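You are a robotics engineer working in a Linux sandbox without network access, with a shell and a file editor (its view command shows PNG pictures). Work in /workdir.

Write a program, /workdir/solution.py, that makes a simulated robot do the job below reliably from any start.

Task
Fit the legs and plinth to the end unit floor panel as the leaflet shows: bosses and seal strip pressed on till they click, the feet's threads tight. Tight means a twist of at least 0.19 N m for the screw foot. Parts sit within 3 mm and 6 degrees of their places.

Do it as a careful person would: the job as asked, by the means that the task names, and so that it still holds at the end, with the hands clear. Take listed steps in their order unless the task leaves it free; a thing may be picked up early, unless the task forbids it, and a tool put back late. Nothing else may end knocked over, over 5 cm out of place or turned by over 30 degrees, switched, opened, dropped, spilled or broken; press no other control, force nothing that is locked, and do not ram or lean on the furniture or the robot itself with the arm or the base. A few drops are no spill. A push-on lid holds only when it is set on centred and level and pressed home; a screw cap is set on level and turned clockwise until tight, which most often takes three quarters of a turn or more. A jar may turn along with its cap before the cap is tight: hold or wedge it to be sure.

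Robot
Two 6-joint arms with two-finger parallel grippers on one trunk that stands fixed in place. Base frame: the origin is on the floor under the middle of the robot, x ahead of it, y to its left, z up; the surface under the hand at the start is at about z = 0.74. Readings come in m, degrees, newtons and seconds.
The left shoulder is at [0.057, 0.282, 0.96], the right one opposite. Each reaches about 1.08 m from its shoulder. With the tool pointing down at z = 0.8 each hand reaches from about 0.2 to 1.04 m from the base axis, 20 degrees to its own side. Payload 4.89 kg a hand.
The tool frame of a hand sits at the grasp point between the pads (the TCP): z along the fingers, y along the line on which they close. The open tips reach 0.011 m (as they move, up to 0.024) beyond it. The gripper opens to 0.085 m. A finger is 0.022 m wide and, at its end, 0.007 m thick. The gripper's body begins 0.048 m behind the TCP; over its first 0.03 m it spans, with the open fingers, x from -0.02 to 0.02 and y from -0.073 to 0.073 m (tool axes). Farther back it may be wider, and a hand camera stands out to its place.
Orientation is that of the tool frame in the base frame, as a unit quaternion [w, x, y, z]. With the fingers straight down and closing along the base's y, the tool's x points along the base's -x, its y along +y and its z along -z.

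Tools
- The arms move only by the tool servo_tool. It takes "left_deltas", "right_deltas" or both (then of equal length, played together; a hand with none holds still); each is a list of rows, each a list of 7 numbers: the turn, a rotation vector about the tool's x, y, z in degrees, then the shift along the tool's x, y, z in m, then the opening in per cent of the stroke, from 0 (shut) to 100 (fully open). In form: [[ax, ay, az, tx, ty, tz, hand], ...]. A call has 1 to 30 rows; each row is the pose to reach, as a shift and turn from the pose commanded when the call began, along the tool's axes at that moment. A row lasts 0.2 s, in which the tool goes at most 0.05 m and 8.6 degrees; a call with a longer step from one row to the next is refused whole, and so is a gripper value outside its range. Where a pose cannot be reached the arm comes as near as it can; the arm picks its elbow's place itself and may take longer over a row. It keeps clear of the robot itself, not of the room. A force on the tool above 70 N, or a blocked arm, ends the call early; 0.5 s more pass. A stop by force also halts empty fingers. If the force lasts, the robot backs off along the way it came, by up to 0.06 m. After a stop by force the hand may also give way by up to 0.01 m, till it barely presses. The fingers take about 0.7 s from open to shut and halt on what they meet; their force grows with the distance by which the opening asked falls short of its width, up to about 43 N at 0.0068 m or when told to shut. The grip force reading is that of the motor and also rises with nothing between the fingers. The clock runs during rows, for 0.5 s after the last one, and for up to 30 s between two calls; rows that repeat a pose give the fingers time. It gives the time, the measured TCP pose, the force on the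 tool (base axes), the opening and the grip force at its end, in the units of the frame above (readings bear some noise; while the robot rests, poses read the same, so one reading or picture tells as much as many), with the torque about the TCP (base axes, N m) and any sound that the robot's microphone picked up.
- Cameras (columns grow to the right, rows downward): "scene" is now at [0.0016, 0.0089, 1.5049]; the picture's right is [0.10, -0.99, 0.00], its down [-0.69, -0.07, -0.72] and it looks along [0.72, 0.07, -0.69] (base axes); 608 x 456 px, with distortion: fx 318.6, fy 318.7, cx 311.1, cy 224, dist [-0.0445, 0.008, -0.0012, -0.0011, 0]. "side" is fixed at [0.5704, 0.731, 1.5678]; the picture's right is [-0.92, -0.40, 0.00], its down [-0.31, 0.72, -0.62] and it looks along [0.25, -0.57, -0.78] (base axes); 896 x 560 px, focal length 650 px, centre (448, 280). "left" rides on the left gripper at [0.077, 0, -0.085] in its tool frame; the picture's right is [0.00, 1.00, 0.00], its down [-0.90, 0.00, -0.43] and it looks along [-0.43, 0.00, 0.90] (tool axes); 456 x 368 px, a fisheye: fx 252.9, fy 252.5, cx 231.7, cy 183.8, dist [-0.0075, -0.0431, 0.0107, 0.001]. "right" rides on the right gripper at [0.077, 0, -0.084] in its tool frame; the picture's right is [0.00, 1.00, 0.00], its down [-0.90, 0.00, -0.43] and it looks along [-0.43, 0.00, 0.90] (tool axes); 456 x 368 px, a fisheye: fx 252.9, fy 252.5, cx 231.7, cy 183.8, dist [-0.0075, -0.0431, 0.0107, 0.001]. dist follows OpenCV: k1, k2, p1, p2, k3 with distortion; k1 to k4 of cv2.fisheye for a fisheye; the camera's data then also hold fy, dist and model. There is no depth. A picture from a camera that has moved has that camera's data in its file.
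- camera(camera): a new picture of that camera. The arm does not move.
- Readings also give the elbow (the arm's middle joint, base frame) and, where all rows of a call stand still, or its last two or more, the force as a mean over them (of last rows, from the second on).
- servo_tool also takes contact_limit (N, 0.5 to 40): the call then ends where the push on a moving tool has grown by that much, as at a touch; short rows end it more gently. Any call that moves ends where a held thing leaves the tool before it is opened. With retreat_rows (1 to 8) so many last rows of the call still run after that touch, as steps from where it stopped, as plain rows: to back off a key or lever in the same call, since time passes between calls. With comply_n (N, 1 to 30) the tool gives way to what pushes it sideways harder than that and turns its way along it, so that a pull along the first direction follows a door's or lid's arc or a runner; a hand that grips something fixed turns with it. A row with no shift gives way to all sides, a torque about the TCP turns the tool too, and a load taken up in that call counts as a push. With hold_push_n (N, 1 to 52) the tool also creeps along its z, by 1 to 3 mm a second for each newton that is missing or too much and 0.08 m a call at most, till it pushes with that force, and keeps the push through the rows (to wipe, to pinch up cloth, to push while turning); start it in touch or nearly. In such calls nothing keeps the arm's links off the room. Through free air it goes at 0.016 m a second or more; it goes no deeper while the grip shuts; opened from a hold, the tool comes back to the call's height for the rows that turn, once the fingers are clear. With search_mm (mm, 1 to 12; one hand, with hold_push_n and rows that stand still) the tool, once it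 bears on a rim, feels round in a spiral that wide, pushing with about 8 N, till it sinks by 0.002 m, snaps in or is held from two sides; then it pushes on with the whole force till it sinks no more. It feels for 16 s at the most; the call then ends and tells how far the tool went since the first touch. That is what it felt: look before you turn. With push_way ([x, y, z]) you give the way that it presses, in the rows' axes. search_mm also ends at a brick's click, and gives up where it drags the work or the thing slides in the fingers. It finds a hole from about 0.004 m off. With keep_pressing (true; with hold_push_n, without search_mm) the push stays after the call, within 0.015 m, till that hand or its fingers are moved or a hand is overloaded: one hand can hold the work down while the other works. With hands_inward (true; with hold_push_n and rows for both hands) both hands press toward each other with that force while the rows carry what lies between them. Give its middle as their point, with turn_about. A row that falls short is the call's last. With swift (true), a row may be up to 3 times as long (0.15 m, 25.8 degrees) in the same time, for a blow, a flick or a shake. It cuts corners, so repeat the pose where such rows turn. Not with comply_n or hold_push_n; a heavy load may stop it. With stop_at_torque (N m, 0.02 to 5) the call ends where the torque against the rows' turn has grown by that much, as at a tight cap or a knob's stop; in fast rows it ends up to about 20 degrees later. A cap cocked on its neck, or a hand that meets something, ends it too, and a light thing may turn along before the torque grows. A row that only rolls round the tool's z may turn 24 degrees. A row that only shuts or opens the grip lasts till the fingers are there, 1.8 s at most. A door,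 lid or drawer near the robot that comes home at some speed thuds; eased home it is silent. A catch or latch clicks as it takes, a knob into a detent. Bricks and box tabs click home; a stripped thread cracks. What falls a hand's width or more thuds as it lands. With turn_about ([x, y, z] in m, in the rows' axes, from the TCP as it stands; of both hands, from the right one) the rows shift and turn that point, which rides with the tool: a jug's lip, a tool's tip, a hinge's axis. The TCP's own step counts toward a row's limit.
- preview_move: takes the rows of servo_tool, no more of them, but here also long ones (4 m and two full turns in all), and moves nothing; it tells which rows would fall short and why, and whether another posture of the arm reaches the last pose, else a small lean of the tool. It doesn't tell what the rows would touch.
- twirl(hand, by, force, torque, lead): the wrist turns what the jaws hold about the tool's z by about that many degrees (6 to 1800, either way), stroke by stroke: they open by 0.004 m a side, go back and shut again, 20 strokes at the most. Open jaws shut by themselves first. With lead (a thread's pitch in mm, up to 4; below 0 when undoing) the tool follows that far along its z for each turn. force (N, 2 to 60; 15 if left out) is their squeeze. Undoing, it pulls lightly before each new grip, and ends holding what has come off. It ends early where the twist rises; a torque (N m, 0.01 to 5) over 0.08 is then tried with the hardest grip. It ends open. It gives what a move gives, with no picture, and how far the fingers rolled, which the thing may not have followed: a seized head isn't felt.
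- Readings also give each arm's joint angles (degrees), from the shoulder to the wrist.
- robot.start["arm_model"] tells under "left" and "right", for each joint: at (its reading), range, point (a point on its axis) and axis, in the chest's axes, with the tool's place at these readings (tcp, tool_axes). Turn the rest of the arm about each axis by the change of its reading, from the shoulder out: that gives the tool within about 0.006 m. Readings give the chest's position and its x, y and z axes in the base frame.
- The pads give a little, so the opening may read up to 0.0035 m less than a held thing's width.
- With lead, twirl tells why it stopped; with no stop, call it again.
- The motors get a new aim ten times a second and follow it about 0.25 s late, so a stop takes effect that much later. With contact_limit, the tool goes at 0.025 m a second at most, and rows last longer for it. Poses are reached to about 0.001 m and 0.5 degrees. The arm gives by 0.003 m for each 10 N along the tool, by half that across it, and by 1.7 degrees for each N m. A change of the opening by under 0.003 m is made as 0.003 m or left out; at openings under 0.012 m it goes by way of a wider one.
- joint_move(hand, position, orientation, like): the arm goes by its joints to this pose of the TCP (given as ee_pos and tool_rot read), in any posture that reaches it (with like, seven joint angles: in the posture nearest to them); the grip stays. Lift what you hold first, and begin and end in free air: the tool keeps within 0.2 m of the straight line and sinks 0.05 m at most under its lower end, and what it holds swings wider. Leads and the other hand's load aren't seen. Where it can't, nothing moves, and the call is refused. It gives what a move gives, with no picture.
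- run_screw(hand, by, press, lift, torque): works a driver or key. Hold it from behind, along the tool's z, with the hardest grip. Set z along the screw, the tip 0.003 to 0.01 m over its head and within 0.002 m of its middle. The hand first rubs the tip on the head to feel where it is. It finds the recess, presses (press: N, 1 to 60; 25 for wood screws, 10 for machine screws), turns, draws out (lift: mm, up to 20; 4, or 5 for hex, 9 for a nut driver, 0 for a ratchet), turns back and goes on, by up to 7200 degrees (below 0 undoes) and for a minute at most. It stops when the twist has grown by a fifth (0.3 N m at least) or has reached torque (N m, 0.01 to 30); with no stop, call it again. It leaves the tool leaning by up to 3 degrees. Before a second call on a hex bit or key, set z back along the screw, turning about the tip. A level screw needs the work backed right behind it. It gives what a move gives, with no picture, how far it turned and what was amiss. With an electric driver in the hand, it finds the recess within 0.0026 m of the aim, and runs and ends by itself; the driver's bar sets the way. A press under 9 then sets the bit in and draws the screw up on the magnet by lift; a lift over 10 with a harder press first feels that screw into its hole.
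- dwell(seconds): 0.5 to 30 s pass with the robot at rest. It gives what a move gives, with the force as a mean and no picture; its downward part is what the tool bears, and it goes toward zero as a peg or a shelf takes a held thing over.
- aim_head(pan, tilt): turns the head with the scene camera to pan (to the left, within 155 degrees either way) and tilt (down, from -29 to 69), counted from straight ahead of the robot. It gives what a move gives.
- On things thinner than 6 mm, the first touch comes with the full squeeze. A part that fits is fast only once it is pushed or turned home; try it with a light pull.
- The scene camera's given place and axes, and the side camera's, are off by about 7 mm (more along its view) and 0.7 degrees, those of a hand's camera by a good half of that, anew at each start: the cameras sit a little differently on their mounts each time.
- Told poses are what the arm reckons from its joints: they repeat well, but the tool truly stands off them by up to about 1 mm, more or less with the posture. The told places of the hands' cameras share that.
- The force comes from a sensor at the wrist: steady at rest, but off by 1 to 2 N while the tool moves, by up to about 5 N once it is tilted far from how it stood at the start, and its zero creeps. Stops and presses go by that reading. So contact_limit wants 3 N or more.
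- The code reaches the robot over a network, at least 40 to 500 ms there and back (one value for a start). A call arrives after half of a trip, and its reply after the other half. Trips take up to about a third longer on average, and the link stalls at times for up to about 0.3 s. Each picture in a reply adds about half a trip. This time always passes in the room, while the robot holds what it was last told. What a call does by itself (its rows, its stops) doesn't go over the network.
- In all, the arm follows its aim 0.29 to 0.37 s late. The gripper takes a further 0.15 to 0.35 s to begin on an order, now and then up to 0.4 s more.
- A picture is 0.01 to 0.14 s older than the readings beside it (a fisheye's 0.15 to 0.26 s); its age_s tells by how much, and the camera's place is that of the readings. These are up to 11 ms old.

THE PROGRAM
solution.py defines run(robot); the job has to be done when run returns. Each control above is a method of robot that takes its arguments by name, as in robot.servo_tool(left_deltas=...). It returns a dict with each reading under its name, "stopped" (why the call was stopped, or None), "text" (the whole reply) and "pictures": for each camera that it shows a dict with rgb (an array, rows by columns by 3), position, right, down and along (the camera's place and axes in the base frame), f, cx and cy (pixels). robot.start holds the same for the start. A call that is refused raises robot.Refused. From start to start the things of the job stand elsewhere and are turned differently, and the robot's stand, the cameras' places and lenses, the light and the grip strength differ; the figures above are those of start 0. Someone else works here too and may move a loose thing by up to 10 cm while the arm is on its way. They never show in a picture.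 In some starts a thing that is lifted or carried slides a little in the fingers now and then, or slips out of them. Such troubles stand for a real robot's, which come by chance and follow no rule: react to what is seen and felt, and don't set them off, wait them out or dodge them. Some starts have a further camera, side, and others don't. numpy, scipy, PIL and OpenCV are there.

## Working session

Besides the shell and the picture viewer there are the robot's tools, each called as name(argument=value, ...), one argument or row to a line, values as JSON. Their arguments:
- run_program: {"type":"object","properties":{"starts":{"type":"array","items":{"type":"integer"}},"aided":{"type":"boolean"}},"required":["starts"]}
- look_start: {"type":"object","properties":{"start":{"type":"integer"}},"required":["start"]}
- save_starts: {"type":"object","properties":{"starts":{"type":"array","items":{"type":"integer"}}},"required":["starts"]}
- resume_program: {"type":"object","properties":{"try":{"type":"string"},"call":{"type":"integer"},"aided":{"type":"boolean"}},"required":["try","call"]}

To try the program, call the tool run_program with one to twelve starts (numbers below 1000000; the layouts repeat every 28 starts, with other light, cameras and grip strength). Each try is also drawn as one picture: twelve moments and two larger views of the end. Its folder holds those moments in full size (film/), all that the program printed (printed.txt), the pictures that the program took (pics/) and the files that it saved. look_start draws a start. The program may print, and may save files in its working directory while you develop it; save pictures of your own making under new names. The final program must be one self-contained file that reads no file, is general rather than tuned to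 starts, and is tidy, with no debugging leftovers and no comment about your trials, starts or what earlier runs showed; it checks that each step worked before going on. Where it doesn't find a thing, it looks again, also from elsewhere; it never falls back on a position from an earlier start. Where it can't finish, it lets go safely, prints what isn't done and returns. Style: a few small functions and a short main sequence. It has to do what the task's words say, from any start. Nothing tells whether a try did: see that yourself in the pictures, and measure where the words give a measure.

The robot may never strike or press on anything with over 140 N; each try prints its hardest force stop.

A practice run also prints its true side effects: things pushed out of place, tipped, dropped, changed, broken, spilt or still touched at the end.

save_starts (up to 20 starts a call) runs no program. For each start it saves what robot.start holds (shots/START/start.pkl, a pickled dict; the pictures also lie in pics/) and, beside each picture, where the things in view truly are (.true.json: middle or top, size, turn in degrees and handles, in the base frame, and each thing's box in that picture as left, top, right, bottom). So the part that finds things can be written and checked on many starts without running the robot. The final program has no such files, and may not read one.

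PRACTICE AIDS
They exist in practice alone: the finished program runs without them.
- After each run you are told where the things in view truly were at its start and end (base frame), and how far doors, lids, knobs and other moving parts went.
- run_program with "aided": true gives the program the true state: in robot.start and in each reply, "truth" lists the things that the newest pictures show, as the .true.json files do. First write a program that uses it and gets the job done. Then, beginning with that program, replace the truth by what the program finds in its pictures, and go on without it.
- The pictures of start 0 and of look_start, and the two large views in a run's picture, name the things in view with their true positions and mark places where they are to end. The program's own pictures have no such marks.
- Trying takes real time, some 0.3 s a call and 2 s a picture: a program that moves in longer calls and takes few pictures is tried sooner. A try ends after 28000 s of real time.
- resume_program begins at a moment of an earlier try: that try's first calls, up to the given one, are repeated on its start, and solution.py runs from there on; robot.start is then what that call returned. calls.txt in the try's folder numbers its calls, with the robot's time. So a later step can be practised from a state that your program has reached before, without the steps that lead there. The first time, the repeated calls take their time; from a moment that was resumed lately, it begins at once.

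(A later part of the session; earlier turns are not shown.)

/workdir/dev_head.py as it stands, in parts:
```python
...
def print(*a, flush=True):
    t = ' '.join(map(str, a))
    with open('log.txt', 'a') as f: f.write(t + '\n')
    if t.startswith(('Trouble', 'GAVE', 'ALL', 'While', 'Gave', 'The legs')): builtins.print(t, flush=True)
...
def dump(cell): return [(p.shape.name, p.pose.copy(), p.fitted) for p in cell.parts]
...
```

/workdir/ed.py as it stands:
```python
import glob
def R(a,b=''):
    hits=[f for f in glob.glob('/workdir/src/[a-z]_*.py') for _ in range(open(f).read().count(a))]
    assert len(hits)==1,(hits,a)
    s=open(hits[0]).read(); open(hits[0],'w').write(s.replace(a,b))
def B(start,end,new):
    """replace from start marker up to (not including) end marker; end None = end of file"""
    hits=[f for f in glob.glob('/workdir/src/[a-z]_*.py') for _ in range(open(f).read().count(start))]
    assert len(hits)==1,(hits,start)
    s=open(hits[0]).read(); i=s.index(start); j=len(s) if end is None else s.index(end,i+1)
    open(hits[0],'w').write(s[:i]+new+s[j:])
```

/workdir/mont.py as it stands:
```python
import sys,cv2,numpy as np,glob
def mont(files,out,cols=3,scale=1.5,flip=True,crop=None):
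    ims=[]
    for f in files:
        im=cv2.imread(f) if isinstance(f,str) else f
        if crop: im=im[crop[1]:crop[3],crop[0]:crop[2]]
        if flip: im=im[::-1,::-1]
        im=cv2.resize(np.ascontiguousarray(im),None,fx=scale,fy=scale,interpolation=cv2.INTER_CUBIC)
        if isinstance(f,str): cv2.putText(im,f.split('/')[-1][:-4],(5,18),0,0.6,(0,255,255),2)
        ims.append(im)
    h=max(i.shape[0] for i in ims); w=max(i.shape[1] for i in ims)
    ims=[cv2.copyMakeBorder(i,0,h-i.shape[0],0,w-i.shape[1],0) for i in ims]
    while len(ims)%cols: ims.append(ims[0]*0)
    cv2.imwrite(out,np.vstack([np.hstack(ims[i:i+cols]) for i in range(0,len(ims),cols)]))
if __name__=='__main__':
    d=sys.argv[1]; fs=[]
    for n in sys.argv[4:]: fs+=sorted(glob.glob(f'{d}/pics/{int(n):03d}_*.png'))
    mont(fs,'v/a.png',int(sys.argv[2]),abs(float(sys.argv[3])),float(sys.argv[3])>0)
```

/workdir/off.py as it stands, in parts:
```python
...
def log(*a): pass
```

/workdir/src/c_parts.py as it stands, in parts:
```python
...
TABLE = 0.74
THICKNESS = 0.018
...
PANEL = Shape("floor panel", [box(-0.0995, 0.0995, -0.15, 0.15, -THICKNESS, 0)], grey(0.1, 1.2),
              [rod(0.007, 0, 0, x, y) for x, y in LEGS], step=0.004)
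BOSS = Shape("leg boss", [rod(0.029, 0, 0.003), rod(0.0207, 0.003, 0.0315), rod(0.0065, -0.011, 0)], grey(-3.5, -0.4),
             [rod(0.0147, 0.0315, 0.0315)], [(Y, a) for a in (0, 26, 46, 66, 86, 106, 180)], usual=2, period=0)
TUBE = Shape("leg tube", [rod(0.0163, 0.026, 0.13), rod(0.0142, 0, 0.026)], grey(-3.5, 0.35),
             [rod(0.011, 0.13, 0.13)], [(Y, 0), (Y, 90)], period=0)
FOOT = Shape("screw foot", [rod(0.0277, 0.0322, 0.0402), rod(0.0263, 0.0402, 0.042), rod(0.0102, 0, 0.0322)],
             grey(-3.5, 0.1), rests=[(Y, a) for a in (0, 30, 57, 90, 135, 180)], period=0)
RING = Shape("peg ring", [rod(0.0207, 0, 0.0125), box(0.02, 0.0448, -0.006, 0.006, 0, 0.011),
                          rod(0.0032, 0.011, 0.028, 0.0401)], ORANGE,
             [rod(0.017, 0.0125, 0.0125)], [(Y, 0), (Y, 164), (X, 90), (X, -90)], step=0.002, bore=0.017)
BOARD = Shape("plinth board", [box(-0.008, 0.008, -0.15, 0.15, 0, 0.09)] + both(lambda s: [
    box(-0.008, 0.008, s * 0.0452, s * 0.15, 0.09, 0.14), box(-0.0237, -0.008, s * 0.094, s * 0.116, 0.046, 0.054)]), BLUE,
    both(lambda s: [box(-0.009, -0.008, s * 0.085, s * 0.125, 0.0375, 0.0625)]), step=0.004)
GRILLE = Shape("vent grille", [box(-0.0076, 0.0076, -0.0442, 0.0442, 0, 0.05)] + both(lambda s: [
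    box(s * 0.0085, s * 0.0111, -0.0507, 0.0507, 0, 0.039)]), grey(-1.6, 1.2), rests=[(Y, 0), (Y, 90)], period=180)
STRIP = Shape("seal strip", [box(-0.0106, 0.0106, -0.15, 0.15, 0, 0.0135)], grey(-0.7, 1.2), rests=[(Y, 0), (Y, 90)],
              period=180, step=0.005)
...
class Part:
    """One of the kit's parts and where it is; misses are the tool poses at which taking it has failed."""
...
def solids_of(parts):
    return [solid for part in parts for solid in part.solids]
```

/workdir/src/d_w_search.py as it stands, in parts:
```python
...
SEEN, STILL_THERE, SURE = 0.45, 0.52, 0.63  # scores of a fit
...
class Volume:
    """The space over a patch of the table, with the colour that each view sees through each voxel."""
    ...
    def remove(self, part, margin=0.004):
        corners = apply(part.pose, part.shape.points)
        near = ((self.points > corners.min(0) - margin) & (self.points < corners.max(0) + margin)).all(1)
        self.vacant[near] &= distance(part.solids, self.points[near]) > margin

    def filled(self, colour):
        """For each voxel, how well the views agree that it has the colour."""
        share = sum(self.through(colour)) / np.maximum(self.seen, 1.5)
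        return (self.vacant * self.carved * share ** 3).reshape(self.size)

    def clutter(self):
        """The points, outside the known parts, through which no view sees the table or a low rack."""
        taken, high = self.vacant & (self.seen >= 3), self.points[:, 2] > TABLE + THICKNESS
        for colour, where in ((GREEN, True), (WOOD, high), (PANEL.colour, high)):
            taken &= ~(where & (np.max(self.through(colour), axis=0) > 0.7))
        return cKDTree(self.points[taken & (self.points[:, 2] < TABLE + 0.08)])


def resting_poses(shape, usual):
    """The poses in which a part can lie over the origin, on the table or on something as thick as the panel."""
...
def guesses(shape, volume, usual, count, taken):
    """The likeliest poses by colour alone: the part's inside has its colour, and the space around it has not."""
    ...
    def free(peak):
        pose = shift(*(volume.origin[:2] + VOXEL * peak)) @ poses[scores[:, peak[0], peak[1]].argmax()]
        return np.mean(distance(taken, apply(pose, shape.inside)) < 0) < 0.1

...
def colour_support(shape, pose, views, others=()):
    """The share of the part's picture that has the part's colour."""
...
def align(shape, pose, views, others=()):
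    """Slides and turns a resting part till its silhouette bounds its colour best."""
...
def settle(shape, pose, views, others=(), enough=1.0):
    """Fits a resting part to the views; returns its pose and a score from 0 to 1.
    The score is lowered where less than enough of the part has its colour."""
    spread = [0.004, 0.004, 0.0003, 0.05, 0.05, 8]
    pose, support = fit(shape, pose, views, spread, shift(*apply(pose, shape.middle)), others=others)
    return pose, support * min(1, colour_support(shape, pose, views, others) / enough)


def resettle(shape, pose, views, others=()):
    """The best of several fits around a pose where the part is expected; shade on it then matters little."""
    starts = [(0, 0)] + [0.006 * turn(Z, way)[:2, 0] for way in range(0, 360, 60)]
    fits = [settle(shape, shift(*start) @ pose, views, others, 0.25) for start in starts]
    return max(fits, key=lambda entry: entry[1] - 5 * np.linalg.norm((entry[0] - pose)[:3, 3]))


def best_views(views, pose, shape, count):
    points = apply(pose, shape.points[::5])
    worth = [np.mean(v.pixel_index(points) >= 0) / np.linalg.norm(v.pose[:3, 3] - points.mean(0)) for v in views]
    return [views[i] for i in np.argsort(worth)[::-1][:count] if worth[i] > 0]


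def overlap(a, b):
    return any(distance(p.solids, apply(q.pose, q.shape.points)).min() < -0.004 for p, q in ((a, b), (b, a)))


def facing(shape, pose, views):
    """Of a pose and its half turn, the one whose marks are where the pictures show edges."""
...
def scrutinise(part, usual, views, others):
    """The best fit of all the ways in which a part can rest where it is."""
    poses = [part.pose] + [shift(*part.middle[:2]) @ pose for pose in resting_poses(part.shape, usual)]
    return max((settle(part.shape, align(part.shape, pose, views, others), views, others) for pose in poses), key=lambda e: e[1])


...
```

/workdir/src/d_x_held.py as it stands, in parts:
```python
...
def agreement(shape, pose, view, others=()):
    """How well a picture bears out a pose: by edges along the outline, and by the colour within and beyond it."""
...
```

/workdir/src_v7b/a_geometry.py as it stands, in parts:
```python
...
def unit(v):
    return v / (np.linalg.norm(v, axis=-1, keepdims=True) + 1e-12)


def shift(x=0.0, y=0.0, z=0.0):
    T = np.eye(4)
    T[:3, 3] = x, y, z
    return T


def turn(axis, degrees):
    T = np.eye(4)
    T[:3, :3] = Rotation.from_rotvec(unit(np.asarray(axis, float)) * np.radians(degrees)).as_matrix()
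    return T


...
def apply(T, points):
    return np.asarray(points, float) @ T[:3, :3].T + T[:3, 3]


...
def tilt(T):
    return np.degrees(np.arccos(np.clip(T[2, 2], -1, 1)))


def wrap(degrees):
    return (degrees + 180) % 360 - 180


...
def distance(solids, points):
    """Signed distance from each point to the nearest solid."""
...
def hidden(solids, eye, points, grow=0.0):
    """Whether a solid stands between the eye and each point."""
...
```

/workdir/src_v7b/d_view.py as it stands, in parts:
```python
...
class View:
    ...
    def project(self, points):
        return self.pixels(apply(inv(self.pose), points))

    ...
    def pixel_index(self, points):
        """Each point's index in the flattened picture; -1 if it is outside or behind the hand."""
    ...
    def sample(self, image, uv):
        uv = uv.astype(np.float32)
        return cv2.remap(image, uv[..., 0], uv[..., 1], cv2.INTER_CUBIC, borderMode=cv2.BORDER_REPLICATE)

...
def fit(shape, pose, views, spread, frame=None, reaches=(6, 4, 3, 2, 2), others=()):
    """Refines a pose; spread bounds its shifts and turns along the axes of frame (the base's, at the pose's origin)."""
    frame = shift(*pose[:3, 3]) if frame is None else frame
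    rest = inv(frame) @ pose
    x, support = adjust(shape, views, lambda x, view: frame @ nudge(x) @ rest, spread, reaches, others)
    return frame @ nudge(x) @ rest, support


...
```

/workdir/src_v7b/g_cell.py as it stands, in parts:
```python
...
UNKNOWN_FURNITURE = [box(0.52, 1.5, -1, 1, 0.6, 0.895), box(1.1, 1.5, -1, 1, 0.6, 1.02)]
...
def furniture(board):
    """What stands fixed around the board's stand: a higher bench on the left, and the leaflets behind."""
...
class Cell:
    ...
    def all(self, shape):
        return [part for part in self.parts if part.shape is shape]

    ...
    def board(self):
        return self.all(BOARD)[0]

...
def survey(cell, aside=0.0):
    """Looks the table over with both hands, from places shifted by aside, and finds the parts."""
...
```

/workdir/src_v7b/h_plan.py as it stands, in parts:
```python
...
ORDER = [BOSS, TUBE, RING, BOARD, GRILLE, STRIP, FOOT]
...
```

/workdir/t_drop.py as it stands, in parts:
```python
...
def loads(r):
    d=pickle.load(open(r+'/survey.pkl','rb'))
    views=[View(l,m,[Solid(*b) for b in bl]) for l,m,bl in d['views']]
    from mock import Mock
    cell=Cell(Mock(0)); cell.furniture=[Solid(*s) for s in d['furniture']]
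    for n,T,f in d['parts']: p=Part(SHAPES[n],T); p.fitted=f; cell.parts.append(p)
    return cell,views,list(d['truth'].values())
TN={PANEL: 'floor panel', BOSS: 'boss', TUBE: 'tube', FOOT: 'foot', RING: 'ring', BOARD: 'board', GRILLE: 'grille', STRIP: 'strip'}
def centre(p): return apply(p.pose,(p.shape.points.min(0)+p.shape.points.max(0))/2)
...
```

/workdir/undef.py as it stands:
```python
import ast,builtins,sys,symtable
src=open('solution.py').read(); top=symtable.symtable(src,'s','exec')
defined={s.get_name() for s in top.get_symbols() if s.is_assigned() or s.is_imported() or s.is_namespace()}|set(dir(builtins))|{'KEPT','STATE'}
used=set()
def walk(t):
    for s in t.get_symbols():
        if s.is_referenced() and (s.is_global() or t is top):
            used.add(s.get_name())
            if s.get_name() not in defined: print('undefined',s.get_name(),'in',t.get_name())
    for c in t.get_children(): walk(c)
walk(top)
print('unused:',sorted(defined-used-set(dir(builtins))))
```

```bash
cd /workdir && cp -r src src_v8pre && cat t_drop.py t_drop4.py off.py mock.py | head -170; cat t_plan.py | head -60
```

```text
from off import *
import time
def loads(r):
    d=pickle.load(open(r+'/survey.pkl','rb'))
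    views=[View(l,m,[Solid(*b) for b in bl]) for l,m,bl in d['views']]
    from mock import Mock
    cell=Cell(Mock(0)); cell.furniture=[Solid(*s) for s in d['furniture']]
    for n,T,f in d['parts']: p=Part(SHAPES[n],T); p.fitted=f; cell.parts.append(p)
    return cell,views,list(d['truth'].values())
TN={PANEL: 'floor panel', BOSS: 'boss', TUBE: 'tube', FOOT: 'foot', RING: 'ring', BOARD: 'board', GRILLE: 'grille', STRIP: 'strip'}
def centre(p): return apply(p.pose,(p.shape.points.min(0)+p.shape.points.max(0))/2)
if __name__=='__main__':
  for n in sys.argv[1:]:
    cell,views,truth=loads(glob.glob('runs/*_start%s/survey.pkl'%n)[-1][:-11]); old=list(cell.parts); t0=time.time()
    find_parts(cell,views); print('==',n,'%.0f s'%(time.time()-t0)); used=[]
    for p in cell.parts:
        ts=[t for t in truth if TN[p.shape] in t['name']]; c=centre(p)
        t=min(ts,key=lambda t:np.linalg.norm(t['centre']-c)) if ts else None
        if t and np.linalg.norm(t['centre']-c)<.02: used.append(t)
        if p not in old or p.shape is STRIP: print('  ',p.shape.name,'%.2f'%getattr(p,'score',0),c.round(3),'tilt %d'%tilt(p.pose),'' if not t else 'err %s true tilt %d'%((1000*(t['centre']-c)).round(0),t['tilt']))
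    for t in truth:
        if not any(t is u for u in used) and any(v in t['name'] for v in TN.values()): print('   MISSED',t['name'],t['centre'],t['tilt'])
    if not cell.all(STRIP): print('   MISSED strip')
    pickle.dump([(p.shape.name,p.pose) for p in cell.parts],open('drop_%s.pkl'%n,'wb'))
from t_drop import *
for n in sys.argv[1].split(','):
    cell,views,truth=loads(glob.glob('runs/*_start%s/survey.pkl'%n)[-1][:-11]); t0=time.time()
    for p in cell.parts[1:]:
        ts=[t for t in truth if TN[p.shape] in t['name'] and np.linalg.norm(t['centre']-centre(p))<.005]
        if not ts and p.shape is not STRIP: cell.parts.remove(p)
    y=cell.panel.pose[1,3]; vol=Volume(views,(0.58,y-.5),(1.05,y+.44))
    for p in cell.parts: vol.remove(p)
    print('==',n,'%.0f s'%(time.time()-t0)); res=[]
    for sh in ORDER:
        if len(cell.all(sh))<KIT[sh] and (len(sys.argv)<3 or any(a in sh.name for a in sys.argv[2:])):
            t0=time.time(); F=rediscover(vol,sh,cell.parts,cell.furniture); print(' ',sh.name,'lacking',KIT[sh]-len(cell.all(sh)),'%.0f s'%(time.time()-t0))
            for r,p in F:
                ts=[t for t in truth if TN[sh] in t['name']]; c=centre(p); t=min(ts,key=lambda t:np.linalg.norm(t['centre']-c)) if ts else None
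                extra=''
                if sh is STRIP: extra=[channel_shows(T,views,cell.others()) for T in (p.pose,p.pose@shift(z=.0135)@turn(Y,180))]
                print('     %.2f'%r,c.round(3),'tilt %d'%tilt(p.pose),'-' if not t or np.linalg.norm(t['centre']-c)>.03 else 'err %s true tilt %d yaw %d/%d'%((1000*(t['centre']-c)).round(0),t['tilt'],t['yaw'],heading(p.pose[:3,0])),extra,flush=True)
                res.append((r,sh.name,p.pose))
    pickle.dump(res,open('drop_%s.pkl'%n,'wb'))
import json,glob,sys
for f in sorted(glob.glob('/workdir/src/[a-z]_*.py')): exec(compile(open(f).read(),f,'exec'))
def loadp(path):
    p=json.load(open(path.replace('.png','.json'))); p['rgb']=cv2.imread(path)[:,:,::-1].copy(); return p
def loadv(path,mount,opening=0.085):
    p=loadp(path); v=View(p,mount); v.name=path
    if p.get('model')=='fisheye': v.blockers=placed(v.told@inv(CAMERA),hand_solids(opening))
    return v
def overlay(v,items,scale=2,crop=True,gam=0.7):
    im=(255*(np.asarray(v.lens['rgb'])[:,:,::-1]/255.)**gam).astype(np.uint8)
    im=cv2.resize(im,None,fx=scale,fy=scale,interpolation=cv2.INTER_CUBIC); al=[]
    for sh,T in items:
        _,uv,_=v.contour(sh,T); al.append(uv)
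        for u in (uv+0.5)*scale-0.5: cv2.circle(im,(int(round(u[0])),int(round(u[1]))),1,(0,0,255),-1)
    al=np.vstack(al)
    if crop and len(al):
        lo=np.maximum((al.min(0)-12)*scale,0).astype(int); hi=((al.max(0)+12)*scale).astype(int); im=im[lo[1]:hi[1],lo[0]:hi[0]]
    return im
from mont import mont
def shapefit(fn,par,poses,views,pspread,mounts=None,reaches=(6,4,3,2,2,2),step=0.002,fixed=(),mspread=(0.004,)*3+(0.5,)*3):
    """offline: fit shape parameters, several poses and (optionally) camera mounts"""
    names=[k for k in par if k not in fixed]; hs=list(mounts or [])
    sp=np.r_[[0.003]*len(names),np.tile(pspread,len(poses)),np.tile(mspread,len(hs))]; x=np.zeros(len(sp))
    def unpack(x):
        p=dict(par); p.update({k:par[k]+x[i] for i,k in enumerate(names)}); o=len(names)
        Ts=[shift(*T[:3,3])@nudge(x[o+6*i:o+6*i+6])@shift(*-T[:3,3])@T for i,T in enumerate(poses)]; o+=6*len(poses)
        return p,Ts,{h:mounts[h]@nudge(x[o+6*i:o+6*i+6]) for i,h in enumerate(hs)}
    for reach in reaches:
        p,Ts,Ms=unpack(x); sh=Shape(*fn(p),step=step); R=[];E=[];W=[]
        alt=[unpack(x+d) for d in np.diag(sp*1e-3)]; ash=[Shape(*fn(a[0])) for a in alt]
        for v in views:
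            h=v.name.split('_')[-1][:-4]
            if h in Ms: v.mount=Ms[h]
            for j,T in enumerate(Ts):
              for k,s in enumerate(sh.drawn):
                one=Shape(sh.solids,step=step); one.drawn=[s]
                pts,uv,n=v.contour(one,T)
                if len(pts)<2: continue
                e,c=v.edges(uv,n,reach); loc=apply(inv(s.pose),pts)/(s.half+1e-12); cols=[]
                for a,b in zip(alt,ash):
                    q=apply(a[1][j]@b.drawn[k].pose,loc*(b.drawn[k].half+1e-12))
                    cols.append(((v.pixels(apply(inv(v.told@a[2].get(h,v.mount)),q))-uv)*n).sum(1)*1e3)
                R.append(np.column_stack(cols));E.append(e);W.append(c)
        J,e,c=np.vstack(R),np.concatenate(E),np.concatenate(W); st=np.zeros(len(x))
        for width in (reach,0.5*reach,0.3*reach,0.3*reach):
            w=c**2/(1+((e-J@st)/width)**2)**2
            st=np.linalg.solve(J.T@(w[:,None]*J)+np.eye(len(x)),J.T@(w*e)-x/sp)
        x=x+st*sp
    p,Ts,Ms=unpack(x); print('med|e|',np.median(np.abs(e-J@st)).round(2),len(e),{k:round(float(v)*1000,1) for k,v in p.items()})
    for T in Ts: print('   ',np.round(T[:3,3],4),np.round(as_vector(T)[3:],2))
    for h in Ms:
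        print('   mount',h,np.round(as_vector(Ms[h])*[1e3,1e3,1e3,1,1,1],2))
    for v in views:
        h=v.name.split('_')[-1][:-4]
        if h in Ms: v.mount=Ms[h]
    return Shape(*fn(p)),Ts,Ms
def multifit(mk,par,items,reaches=(5,4,3,2,2,2),fixed=()):
    """items: (view, pose, spread(6, in pose's own frame)); shared shape parameters"""
    names=[k for k in par if k not in fixed]; n=len(names); sp=np.r_[[.002]*n,np.concatenate([i[2] for i in items])]; x=np.zeros(len(sp))
    def P(x): return {**par,**{k:par[k]+x[i] for i,k in enumerate(names)}}
    for reach in reaches:
        sh=mk(P(x)); ash=[mk(P(x+d)) for d in np.diag(sp*1e-3)[:n]]; R=[];E=[];W=[]
        for j,(vw,T0,_) in enumerate(items):
            o=n+6*j; T=T0@nudge(x[o:o+6])
            for k,s in enumerate(sh.drawn):
                keep=sh.drawn; sh.drawn=[s]; pts,uv,nr=vw.contour(sh,T); sh.drawn=keep
                if len(pts)<2: continue
                e,c=vw.edges(uv,nr,reach); loc=apply(inv(s.pose),pts)/(s.half+1e-12); J=np.zeros((len(pts),len(x)))
                for i,b in enumerate(ash): J[:,i]=((vw.project(apply(T@b.drawn[k].pose,loc*(b.drawn[k].half+1e-12)))-uv)*nr).sum(1)*1e3
                for i in range(6): J[:,o+i]=((vw.project(apply(T0@nudge(x[o:o+6]+np.eye(6)[i]*sp[o+i]*1e-3),pts))-uv)*nr).sum(1)*1e3
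                R.append(J);E.append(e);W.append(c)
        J,e,c=np.vstack(R),np.concatenate(E),np.concatenate(W); st=np.zeros(len(x))
        for width in (reach,.5*reach,.3*reach,.3*reach):
            w=c**2/(1+((e-J@st)/width)**2)**2; st=np.linalg.solve(J.T@(w[:,None]*J)+np.eye(len(x)),J.T@(w*e)-x/sp)
        x=x+st*sp
    print('med',np.median(np.abs(e-J@st)).round(2),{k:round(float(a)*1000,2) for k,a in P(x).items()})
    print((x[n:].reshape(-1,6)*[1e3,1e3,1e3,1,1,1]).round(2))
    return mk(P(x)),[it[1]@nudge(x[n+6*j:n+6*j+6]) for j,it in enumerate(items)]
import pickle
SHAPES={s.name:s for s in KIT}
def loadk(path):
    d=pickle.load(open(path,'rb')); lens=dict(d['lens'],rgb=cv2.imdecode(np.frombuffer(d['png'],np.uint8),1)[:,:,::-1].copy())
    d['view']=View(lens,d['mount'],[Solid(*b) for b in d['blockers']]); d['view'].name=path; ps=[]
    for n,T,f in d.get('parts',()): p=Part(SHAPES[n],T); p.fitted=f; ps.append(p)
    d['parts']=ps; d['part']=ps[d['index']] if 'index' in d else None
    return d
def mm(T): return (as_vector(T)*[1e3,1e3,1e3,1,1,1]).round(2)
np.set_printoptions(suppress=True, precision=4, linewidth=200)
def statecell(path,n=0):
    from mock import Mock
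    st=pickle.load(open(path,'rb')); r=Mock(n); r.start={**r.start,**st['readings'],'arm_model':st['model']}; r.d=dict(r.start)
    cell=Cell(r); cell.furniture=[Solid(*s) for s in st['furniture']]; cell.clutter=st['clutter']
    for d in st['parts']:
        p=Part(SHAPES[d['shape']],d['pose']); vars(p).update({k:v for k,v in d.items() if k!='shape'}); cell.parts.append(p)
    for a,(m,asked) in zip(cell.arms,st['arms']): a.mount,a.asked=m,asked
    return cell
def log(*a): pass
import pickle,numpy as np
from scipy.spatial.transform import Rotation as Rot
from truths import things
class Mock:
    class Refused(Exception): pass
    def __init__(s,n):
        s.start=pickle.load(open(f'/workdir/shots/{n}/start.pkl','rb')); s.start['truth']=things(n); s.d=dict(s.start); s.calls=0
    def servo_tool(s,**k):
        s.calls+=1
        for h in('left','right'):
            rows=k.get(h+'_deltas')
            if rows is None: continue
            assert 1<=len(rows)<=30
            r=np.array([[0]*7]+rows); R=Rot.from_rotvec(r[:,:3],degrees=True)
            assert np.linalg.norm(np.diff(r[:,3:6],axis=0),axis=1).max()<=0.05,np.linalg.norm(np.diff(r[:,3:6],axis=0),axis=1).max()
            assert np.degrees((R[:-1].inv()*R[1:]).magnitude()).max()<=8.6,np.degrees((R[:-1].inv()*R[1:]).magnitude()).max()
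            R0=Rot.from_quat(np.roll(s.d[h+'_tool_rot'],-1))
            s.d[h+'_ee_pos']=list(np.array(s.d[h+'_ee_pos'])+R0.apply(r[-1,3:6])); s.d[h+'_tool_rot']=list(np.roll((R0*R[-1]).as_quat(),1))
            s.d[h+'_gripper_width']=r[-1,6]*0.00085; s.d['time_s']=round(s.d['time_s']+0.2*len(rows)+0.8,1)
        return dict(s.d)
    def camera(s,camera): return dict(s.d)
from off import *
from mock import Mock
import time
NAMES={'end unit floor panel':PANEL,'leg boss':BOSS,'leg tube':TUBE,'screw foot':FOOT,'plinth peg ring':RING,'notched plinth board':BOARD,'plinth vent grille':GRILLE}
def truecell(n,rng=None):
    r=Mock(n); cell=Cell(r); rng=rng or np.random.default_rng(n)
    for t in r.start['truth']:
        sh=NAMES[t['name']]; R=turn(Z,t['yaw']+90)@turn(Y,t['tilt']); c=(sh.points.min(0)+sh.points.max(0))/2
        cell.parts.append(Part(sh,shift(*t['centre'])@R@shift(*-c)))
    cell.parts.append(Part(STRIP,shift(cell.panel.pose[0,3]-0.155,cell.panel.pose[1,3],TABLE)))
    B=cell.all(BOARD)[0].pose; cell.furniture=furniture(B)
    cell.parts.append(Part(FOOT,shift(0.906,B[1,3]-0.247,TABLE)))
    if any(overlap(cell.parts[-1],p) for p in cell.parts[:-1]): cell.parts[-1].pose=shift(0.965,B[1,3]-0.13,TABLE)
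    return cell
def lean(m): return round(np.degrees(np.arctan2(m.grip.pose[:3,2]@unit(np.cross(m.grip.pose[:3,1],-Z)),-m.grip.pose[2,2])))
def fmt(m): return f'{m.arm.name[0]}{lean(m)}:{m.cost:.1f}' if m else 'XXX'
def both_ways(cell,p,s):
    m=fitting_move(cell,p,s); o=p.shape.name.split()[-1]+' '+fmt(m)
    if not m or m.cost>5:
        m=stopover_move(cell,p,s,m.cost-1 if m else 20); o+=' park '+fmt(m)
        if m:
            o+=' tip%.0f x%.0f'%(tilt(m.start),1000*(inv(cell.panel.pose)@m.goal)[0,3]); p.pose=m.goal; o+=' then '+fmt(fitting_move(cell,p,s))
    return o
if __name__=='__main__':
  for n in map(int,sys.argv[1:]):
    cell=truecell(n); out=[]; t0=time.time(); P=cell.panel.pose
    for sh in ORDER:
        if sh is TUBE:
            for x in (STRIP,GRILLE): out.append(both_ways(cell,cell.all(x)[0],seats(x)[0]))
        if sh is BOARD: out.append(both_ways(cell,cell.board,seats(sh)[0]))
        o=[]
        for s in seats(sh):
            best=None
            for p in [p for p in cell.all(sh) if not p.fitted]: best=fitting_move(cell,p,s,limit=best.cost if best else 20) or best
            p=best.part if best else p; p.pose=P@s; p.fitted=True; o.append(fmt(best))
        out.append(sh.name.split()[-1]+' '+' '.join(o))
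    print(n,' | '.join(out),round(time.time()-t0),flush=True)
```

```bash
cd /workdir && cat > e30.py <<'EOF'
from ed import *
# ---- perception: usual pass only in discover
B('def scrutinise(', None, '''def scrutinise(part, views, others):
    """The best fit of all the ways in which a part usually rests where it is."""
    poses = [part.pose] + [shift(*part.middle[:2]) @ pose for pose in resting_poses(part.shape, True)]
    return max((settle(part.shape, align(part.shape, pose, views, others), views, others) for pose in poses), key=lambda e: e[1])


def discover(volume, wanted, known, furniture):
    """The wanted parts ({shape: count}) that the volume's views show resting as usual, besides the known ones."""
    pool, found, others = [], [], solids_of(known)
    volume.remove(known)
    for shape, count in wanted.items():
        least = 0.25 if shape is PANEL else SEEN
        for guess in guesses(shape, volume, True, count + 8, others + furniture) if count else ():
            views = best_views(volume.views, guess, shape, 4)
            if views and colour_support(shape, guess, views, others) > 0.3:
                pose, score = settle(shape, align(shape, guess, views, others), views, others)
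                pool.append((score, least, Part(shape, pose), views))
    for score, least, part, views in sorted(pool, key=lambda entry: -entry[0]):
        lacking = wanted[part.shape] > sum(p.shape is part.shape for p in found)
        if score > 0.7 * least and lacking and not any(overlap(part, p) for p in known + found):
            if part.shape in (PANEL, BOARD):
                part.pose = align(part.shape, facing(part.shape, part.pose, views), views, others)
            elif score < SURE:
                part.pose, score = scrutinise(part, views, others)
            if score > least:
                part.pose, score = resettle(part.shape, part.pose, views, others)
                log("  found", part.shape.name, "%.2f" % score, 1000 * part.pose[:3, 3], round(tilt(part.pose)))
                found.append(part)
    return found
''')
B('    def remove(self, part, margin', '    def filled(', '''    def remove(self, parts, margin=0.004):
        for part in parts:
            corners = apply(part.pose, part.shape.points)
            near = ((self.points > corners.min(0) - margin) & (self.points < corners.max(0) + margin)).all(1)
            self.vacant[near] &= distance(part.solids, self.points[near]) > margin

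''')
R('{PANEL: 1}, [], True, 0.25, [])','{PANEL: 1}, [], [])')
open('src/d_y_fallen.py','w').write('''

# ---------------------------------------------------------------- parts that may have fallen

CONVINCING, PLAUSIBLE = 0.75, 0.6  # ratings of a fit


def channel_shows(pose, views, others):
    """How much darker the middle of the strip's open side is than its lips; 0 if no view sees that side."""
    lines = [apply(pose, np.linspace([x, -0.14, 0], [x, 0.14, 0], 30)) for x in (-0.0095, 0, 0.0095)]
    steps = []
    for view in views:
        eye = view.pose[:3, 3]
        seen = (view.pixel_index(lines[1]) >= 0) & ~hidden(others, eye, lines[1]) & (unit(lines[1] - eye) @ pose[:3, 2] > 0.5)
        left, middle, right = view.sample(view.tone, np.array([view.project(line) for line in lines]))[..., 2]
        steps += list((np.maximum(left, right) - middle)[seen])
    return np.median(steps) if len(steps) > 10 else 0.0


def fallen_fit(shape, start, views, others, tip=0.05):
    """(rating, pose) of a fit in which the part is free to rise, to turn, and to tip by about so many degrees."""
    pose, _ = fit(shape, start, views, [0.004, 0.004, 0.003, tip, tip, 8], shift(*apply(start, shape.middle)), others=others)
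    sunk = max(0, TABLE - 0.003 - apply(pose, shape.points)[:, 2].min())
    ratings = [agreement(shape, pose, view, others) for view in views]
    return sum(ratings) / max(np.count_nonzero(ratings), 2) - 20 * sunk, pose


def how_it_lies(shape, pose, views, others):
    """(rating, pose): the best of all the ways in which a part can lie about where the pose has its middle."""
    middle = apply(pose, shape.middle)
    ways = {tuple(T[:3, :3].round(2).flat): T for T in resting_poses(shape, False)}.values()
    starts = [pose] + [shift(*middle - apply(T, shape.middle)) @ T for T in ways
                       if shape is not STRIP or abs(T[:3, 1] @ pose[:3, 1]) > 0.995]
    starts.sort(key=lambda T: -fallen_fit(shape, T, views[:2], others)[0])
    level = max((fallen_fit(shape, align(shape, T, views, others), views, others) for T in starts[:8]), key=lambda e: e[0])
    leaning = fallen_fit(shape, level[1], views, others, 8)
    rating, pose = leaning if leaning[0] > level[0] + 0.04 else level
    log("     lies", shape.name, "%.2f %.2f" % (level[0], leaning[0]), 1000 * apply(pose, shape.middle), round(tilt(level[1])), round(tilt(leaning[1])))
    for floor in (0, THICKNESS - 0.011, THICKNESS):
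        rise = TABLE + floor - apply(pose, shape.points)[:, 2].min()
        if abs(rise) < 0.003:
            pose = shift(z=rise) @ pose
    return rating, pose


def candidates(volume, shape, count, known, furniture):
    """(rating, part) for the likeliest places of so many parts that may lie anyhow."""
    others, pool, found = solids_of(known), [], []
    for guess in itertools.chain(*(guesses(shape, volume, usual, count + 4, others + furniture) for usual in (True, False))):
        views = best_views(volume.views, guess, shape, 4)
        if views and colour_support(shape, guess, views, others) > 0.25:
            pool.append((*fallen_fit(shape, align(shape, guess, views, others), views, others), views))
    for rating, pose, views in sorted(pool, key=lambda entry: -entry[0]):
        if rating > 0.35 and len(found) < count + 2 and not any(overlap(Part(shape, pose), part) for _, part in found):
            rating, pose = how_it_lies(shape, pose, views, others)
            if shape is STRIP:
                ways = pose, pose @ shift(z=0.0135) @ turn(Y, 180)
                log("     channel", [round(float(channel_shows(T, volume.views, others)), 3) for T in ways])
                pose = max(ways, key=lambda T: channel_shows(T, volume.views, others) + 0.05 * T[2, 2])
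            found.append((rating, Part(shape, pose)))
    return found
''')
R('''        self.parts, self.clutter, self.hold = [], cKDTree(np.zeros((1, 3))), None
''','''        self.parts, self.clutter, self.hold, self.begun = [], cKDTree(np.zeros((1, 3))), None, False
''')
R('''    @property
    def panel(self):''','''    def lacking(self, shape):
        return KIT[shape] - len(self.all(shape))

    @property
    def panel(self):''')
B('def find_parts(', 'def survey(', '''def accept(cell, rated, least):
    """Takes in the best of the rated parts, as far as their kind is lacking and their place is free."""
    for rating, part in sorted(rated, key=lambda entry: -entry[0]):
        if rating > least and cell.lacking(part.shape) and not any(overlap(part, other) for other in cell.parts):
            log("  astray", part.shape.name, "%.2f" % rating, 1000 * part.pose[:3, 3], round(tilt(part.pose)))
            part.astray = True
            cell.parts.append(part)


def find_parts(cell, views):
    """Keeps the loose parts that are still where they were, and searches for the others.
    Once the work has begun, these may have fallen."""
    for part in cell.parts[1:]:
        if not part.fitted:
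            part.pose, score = resettle(part.shape, part.pose, best_views(views, part.pose, part.shape, 4), cell.others(part))
            log("  still there?", part.shape.name, "%.2f" % score)
            if score < STILL_THERE:
                cell.parts.remove(part)
    y = cell.panel.pose[1, 3]
    volume = Volume(views, (0.58, y - 0.5), (1.05, y + 0.44))
    volume.remove(cell.parts)
    rated = [entry for shape in ORDER if cell.begun and cell.lacking(shape) and shape is not BOARD
             for entry in candidates(volume, shape, cell.lacking(shape), cell.parts, cell.furniture)]
    accept(cell, rated, CONVINCING)
    for group in ([BOARD], [TUBE, FOOT, BOSS, RING], [STRIP, GRILLE]):
        fixed = [] if cell.furniture is UNKNOWN_FURNITURE else cell.furniture
        cell.parts += discover(volume, {shape: cell.lacking(shape) for shape in group}, cell.parts, fixed)
        if cell.all(BOARD) and not fixed:
            cell.furniture = furniture(cell.board.pose)
    accept(cell, rated, PLAUSIBLE)
    volume.remove(cell.parts)
    cell.clutter = volume.clutter()


''')
R('''ORDER = [BOSS, TUBE, RING, BOARD, GRILLE, STRIP, FOOT]
''','')
R('''KIT = {PANEL: 1,''','''ORDER = [BOSS, TUBE, RING, BOARD, GRILLE, STRIP, FOOT]
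KIT = {PANEL: 1,''')
R('''    """One of the kit's parts and where it is; misses are the tool poses at which taking it has failed."""''',
  '''    """One of the kit's parts and where it is; astray if it has fallen or been moved;
    misses are the tool poses at which taking it has failed."""''')
R('self.shape, self.pose, self.fitted, self.misses = shape, pose, False, []','self.shape, self.pose, self.fitted, self.astray, self.misses = shape, pose, False, False, []')
R('''def wrap(degrees):
    return (degrees + 180) % 360 - 180


''','')
EOF
python3 e30.py && python3 undef.py; cat > t_drop5.py <<'EOF'
from t_drop import *
import off
def lg(*a): print(*['[%s]' % ' '.join('%.0f' % v for v in x) if isinstance(x, np.ndarray) else x for x in a], flush=True)
off.log=lambda *a: None if 'still' in a[0] else lg(*a)
for n in sys.argv[1].split(','):
    cell,views,truth=loads(glob.glob('runs/*_start%s/survey.pkl'%n)[-1][:-11]); old=list(cell.parts); t0=time.time(); cell.begun=True
    find_parts(cell,views); print('==',n,'%.0f s'%(time.time()-t0)); used=[]
    for p in cell.parts:
        ts=[t for t in truth if TN[p.shape] in t['name']]; c=centre(p)
        t=min(ts,key=lambda t:np.linalg.norm(t['centre']-c)) if ts else None
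        if t and np.linalg.norm(t['centre']-c)<.02: used.append(t)
        if p not in old or p.shape is STRIP: print('  >',p.shape.name,c.round(3),'tilt %d'%tilt(p.pose),'' if not t else 'err %s true tilt %d'%((1000*(t['centre']-c)).round(0),t['tilt']))
    for t in truth:
        if not any(t is u for u in used) and any(v in t['name'] for v in TN.values()): print('   MISSED',t['name'],t['centre'],t['tilt'])
    if not cell.all(STRIP): print('   MISSED strip')
    pickle.dump([(p.shape.name,p.pose,p.astray) for p in cell.parts],open('drop_%s.pkl'%n,'wb'))
EOF
export OMP_NUM_THREADS=1; (python3 -u t_drop5.py 1,0,2,7,8,15 > drop5.txt 2>&1 &)
```

```text
unused: ['os', 'run', 'save', 'time', 'truth', 'wrap']
```

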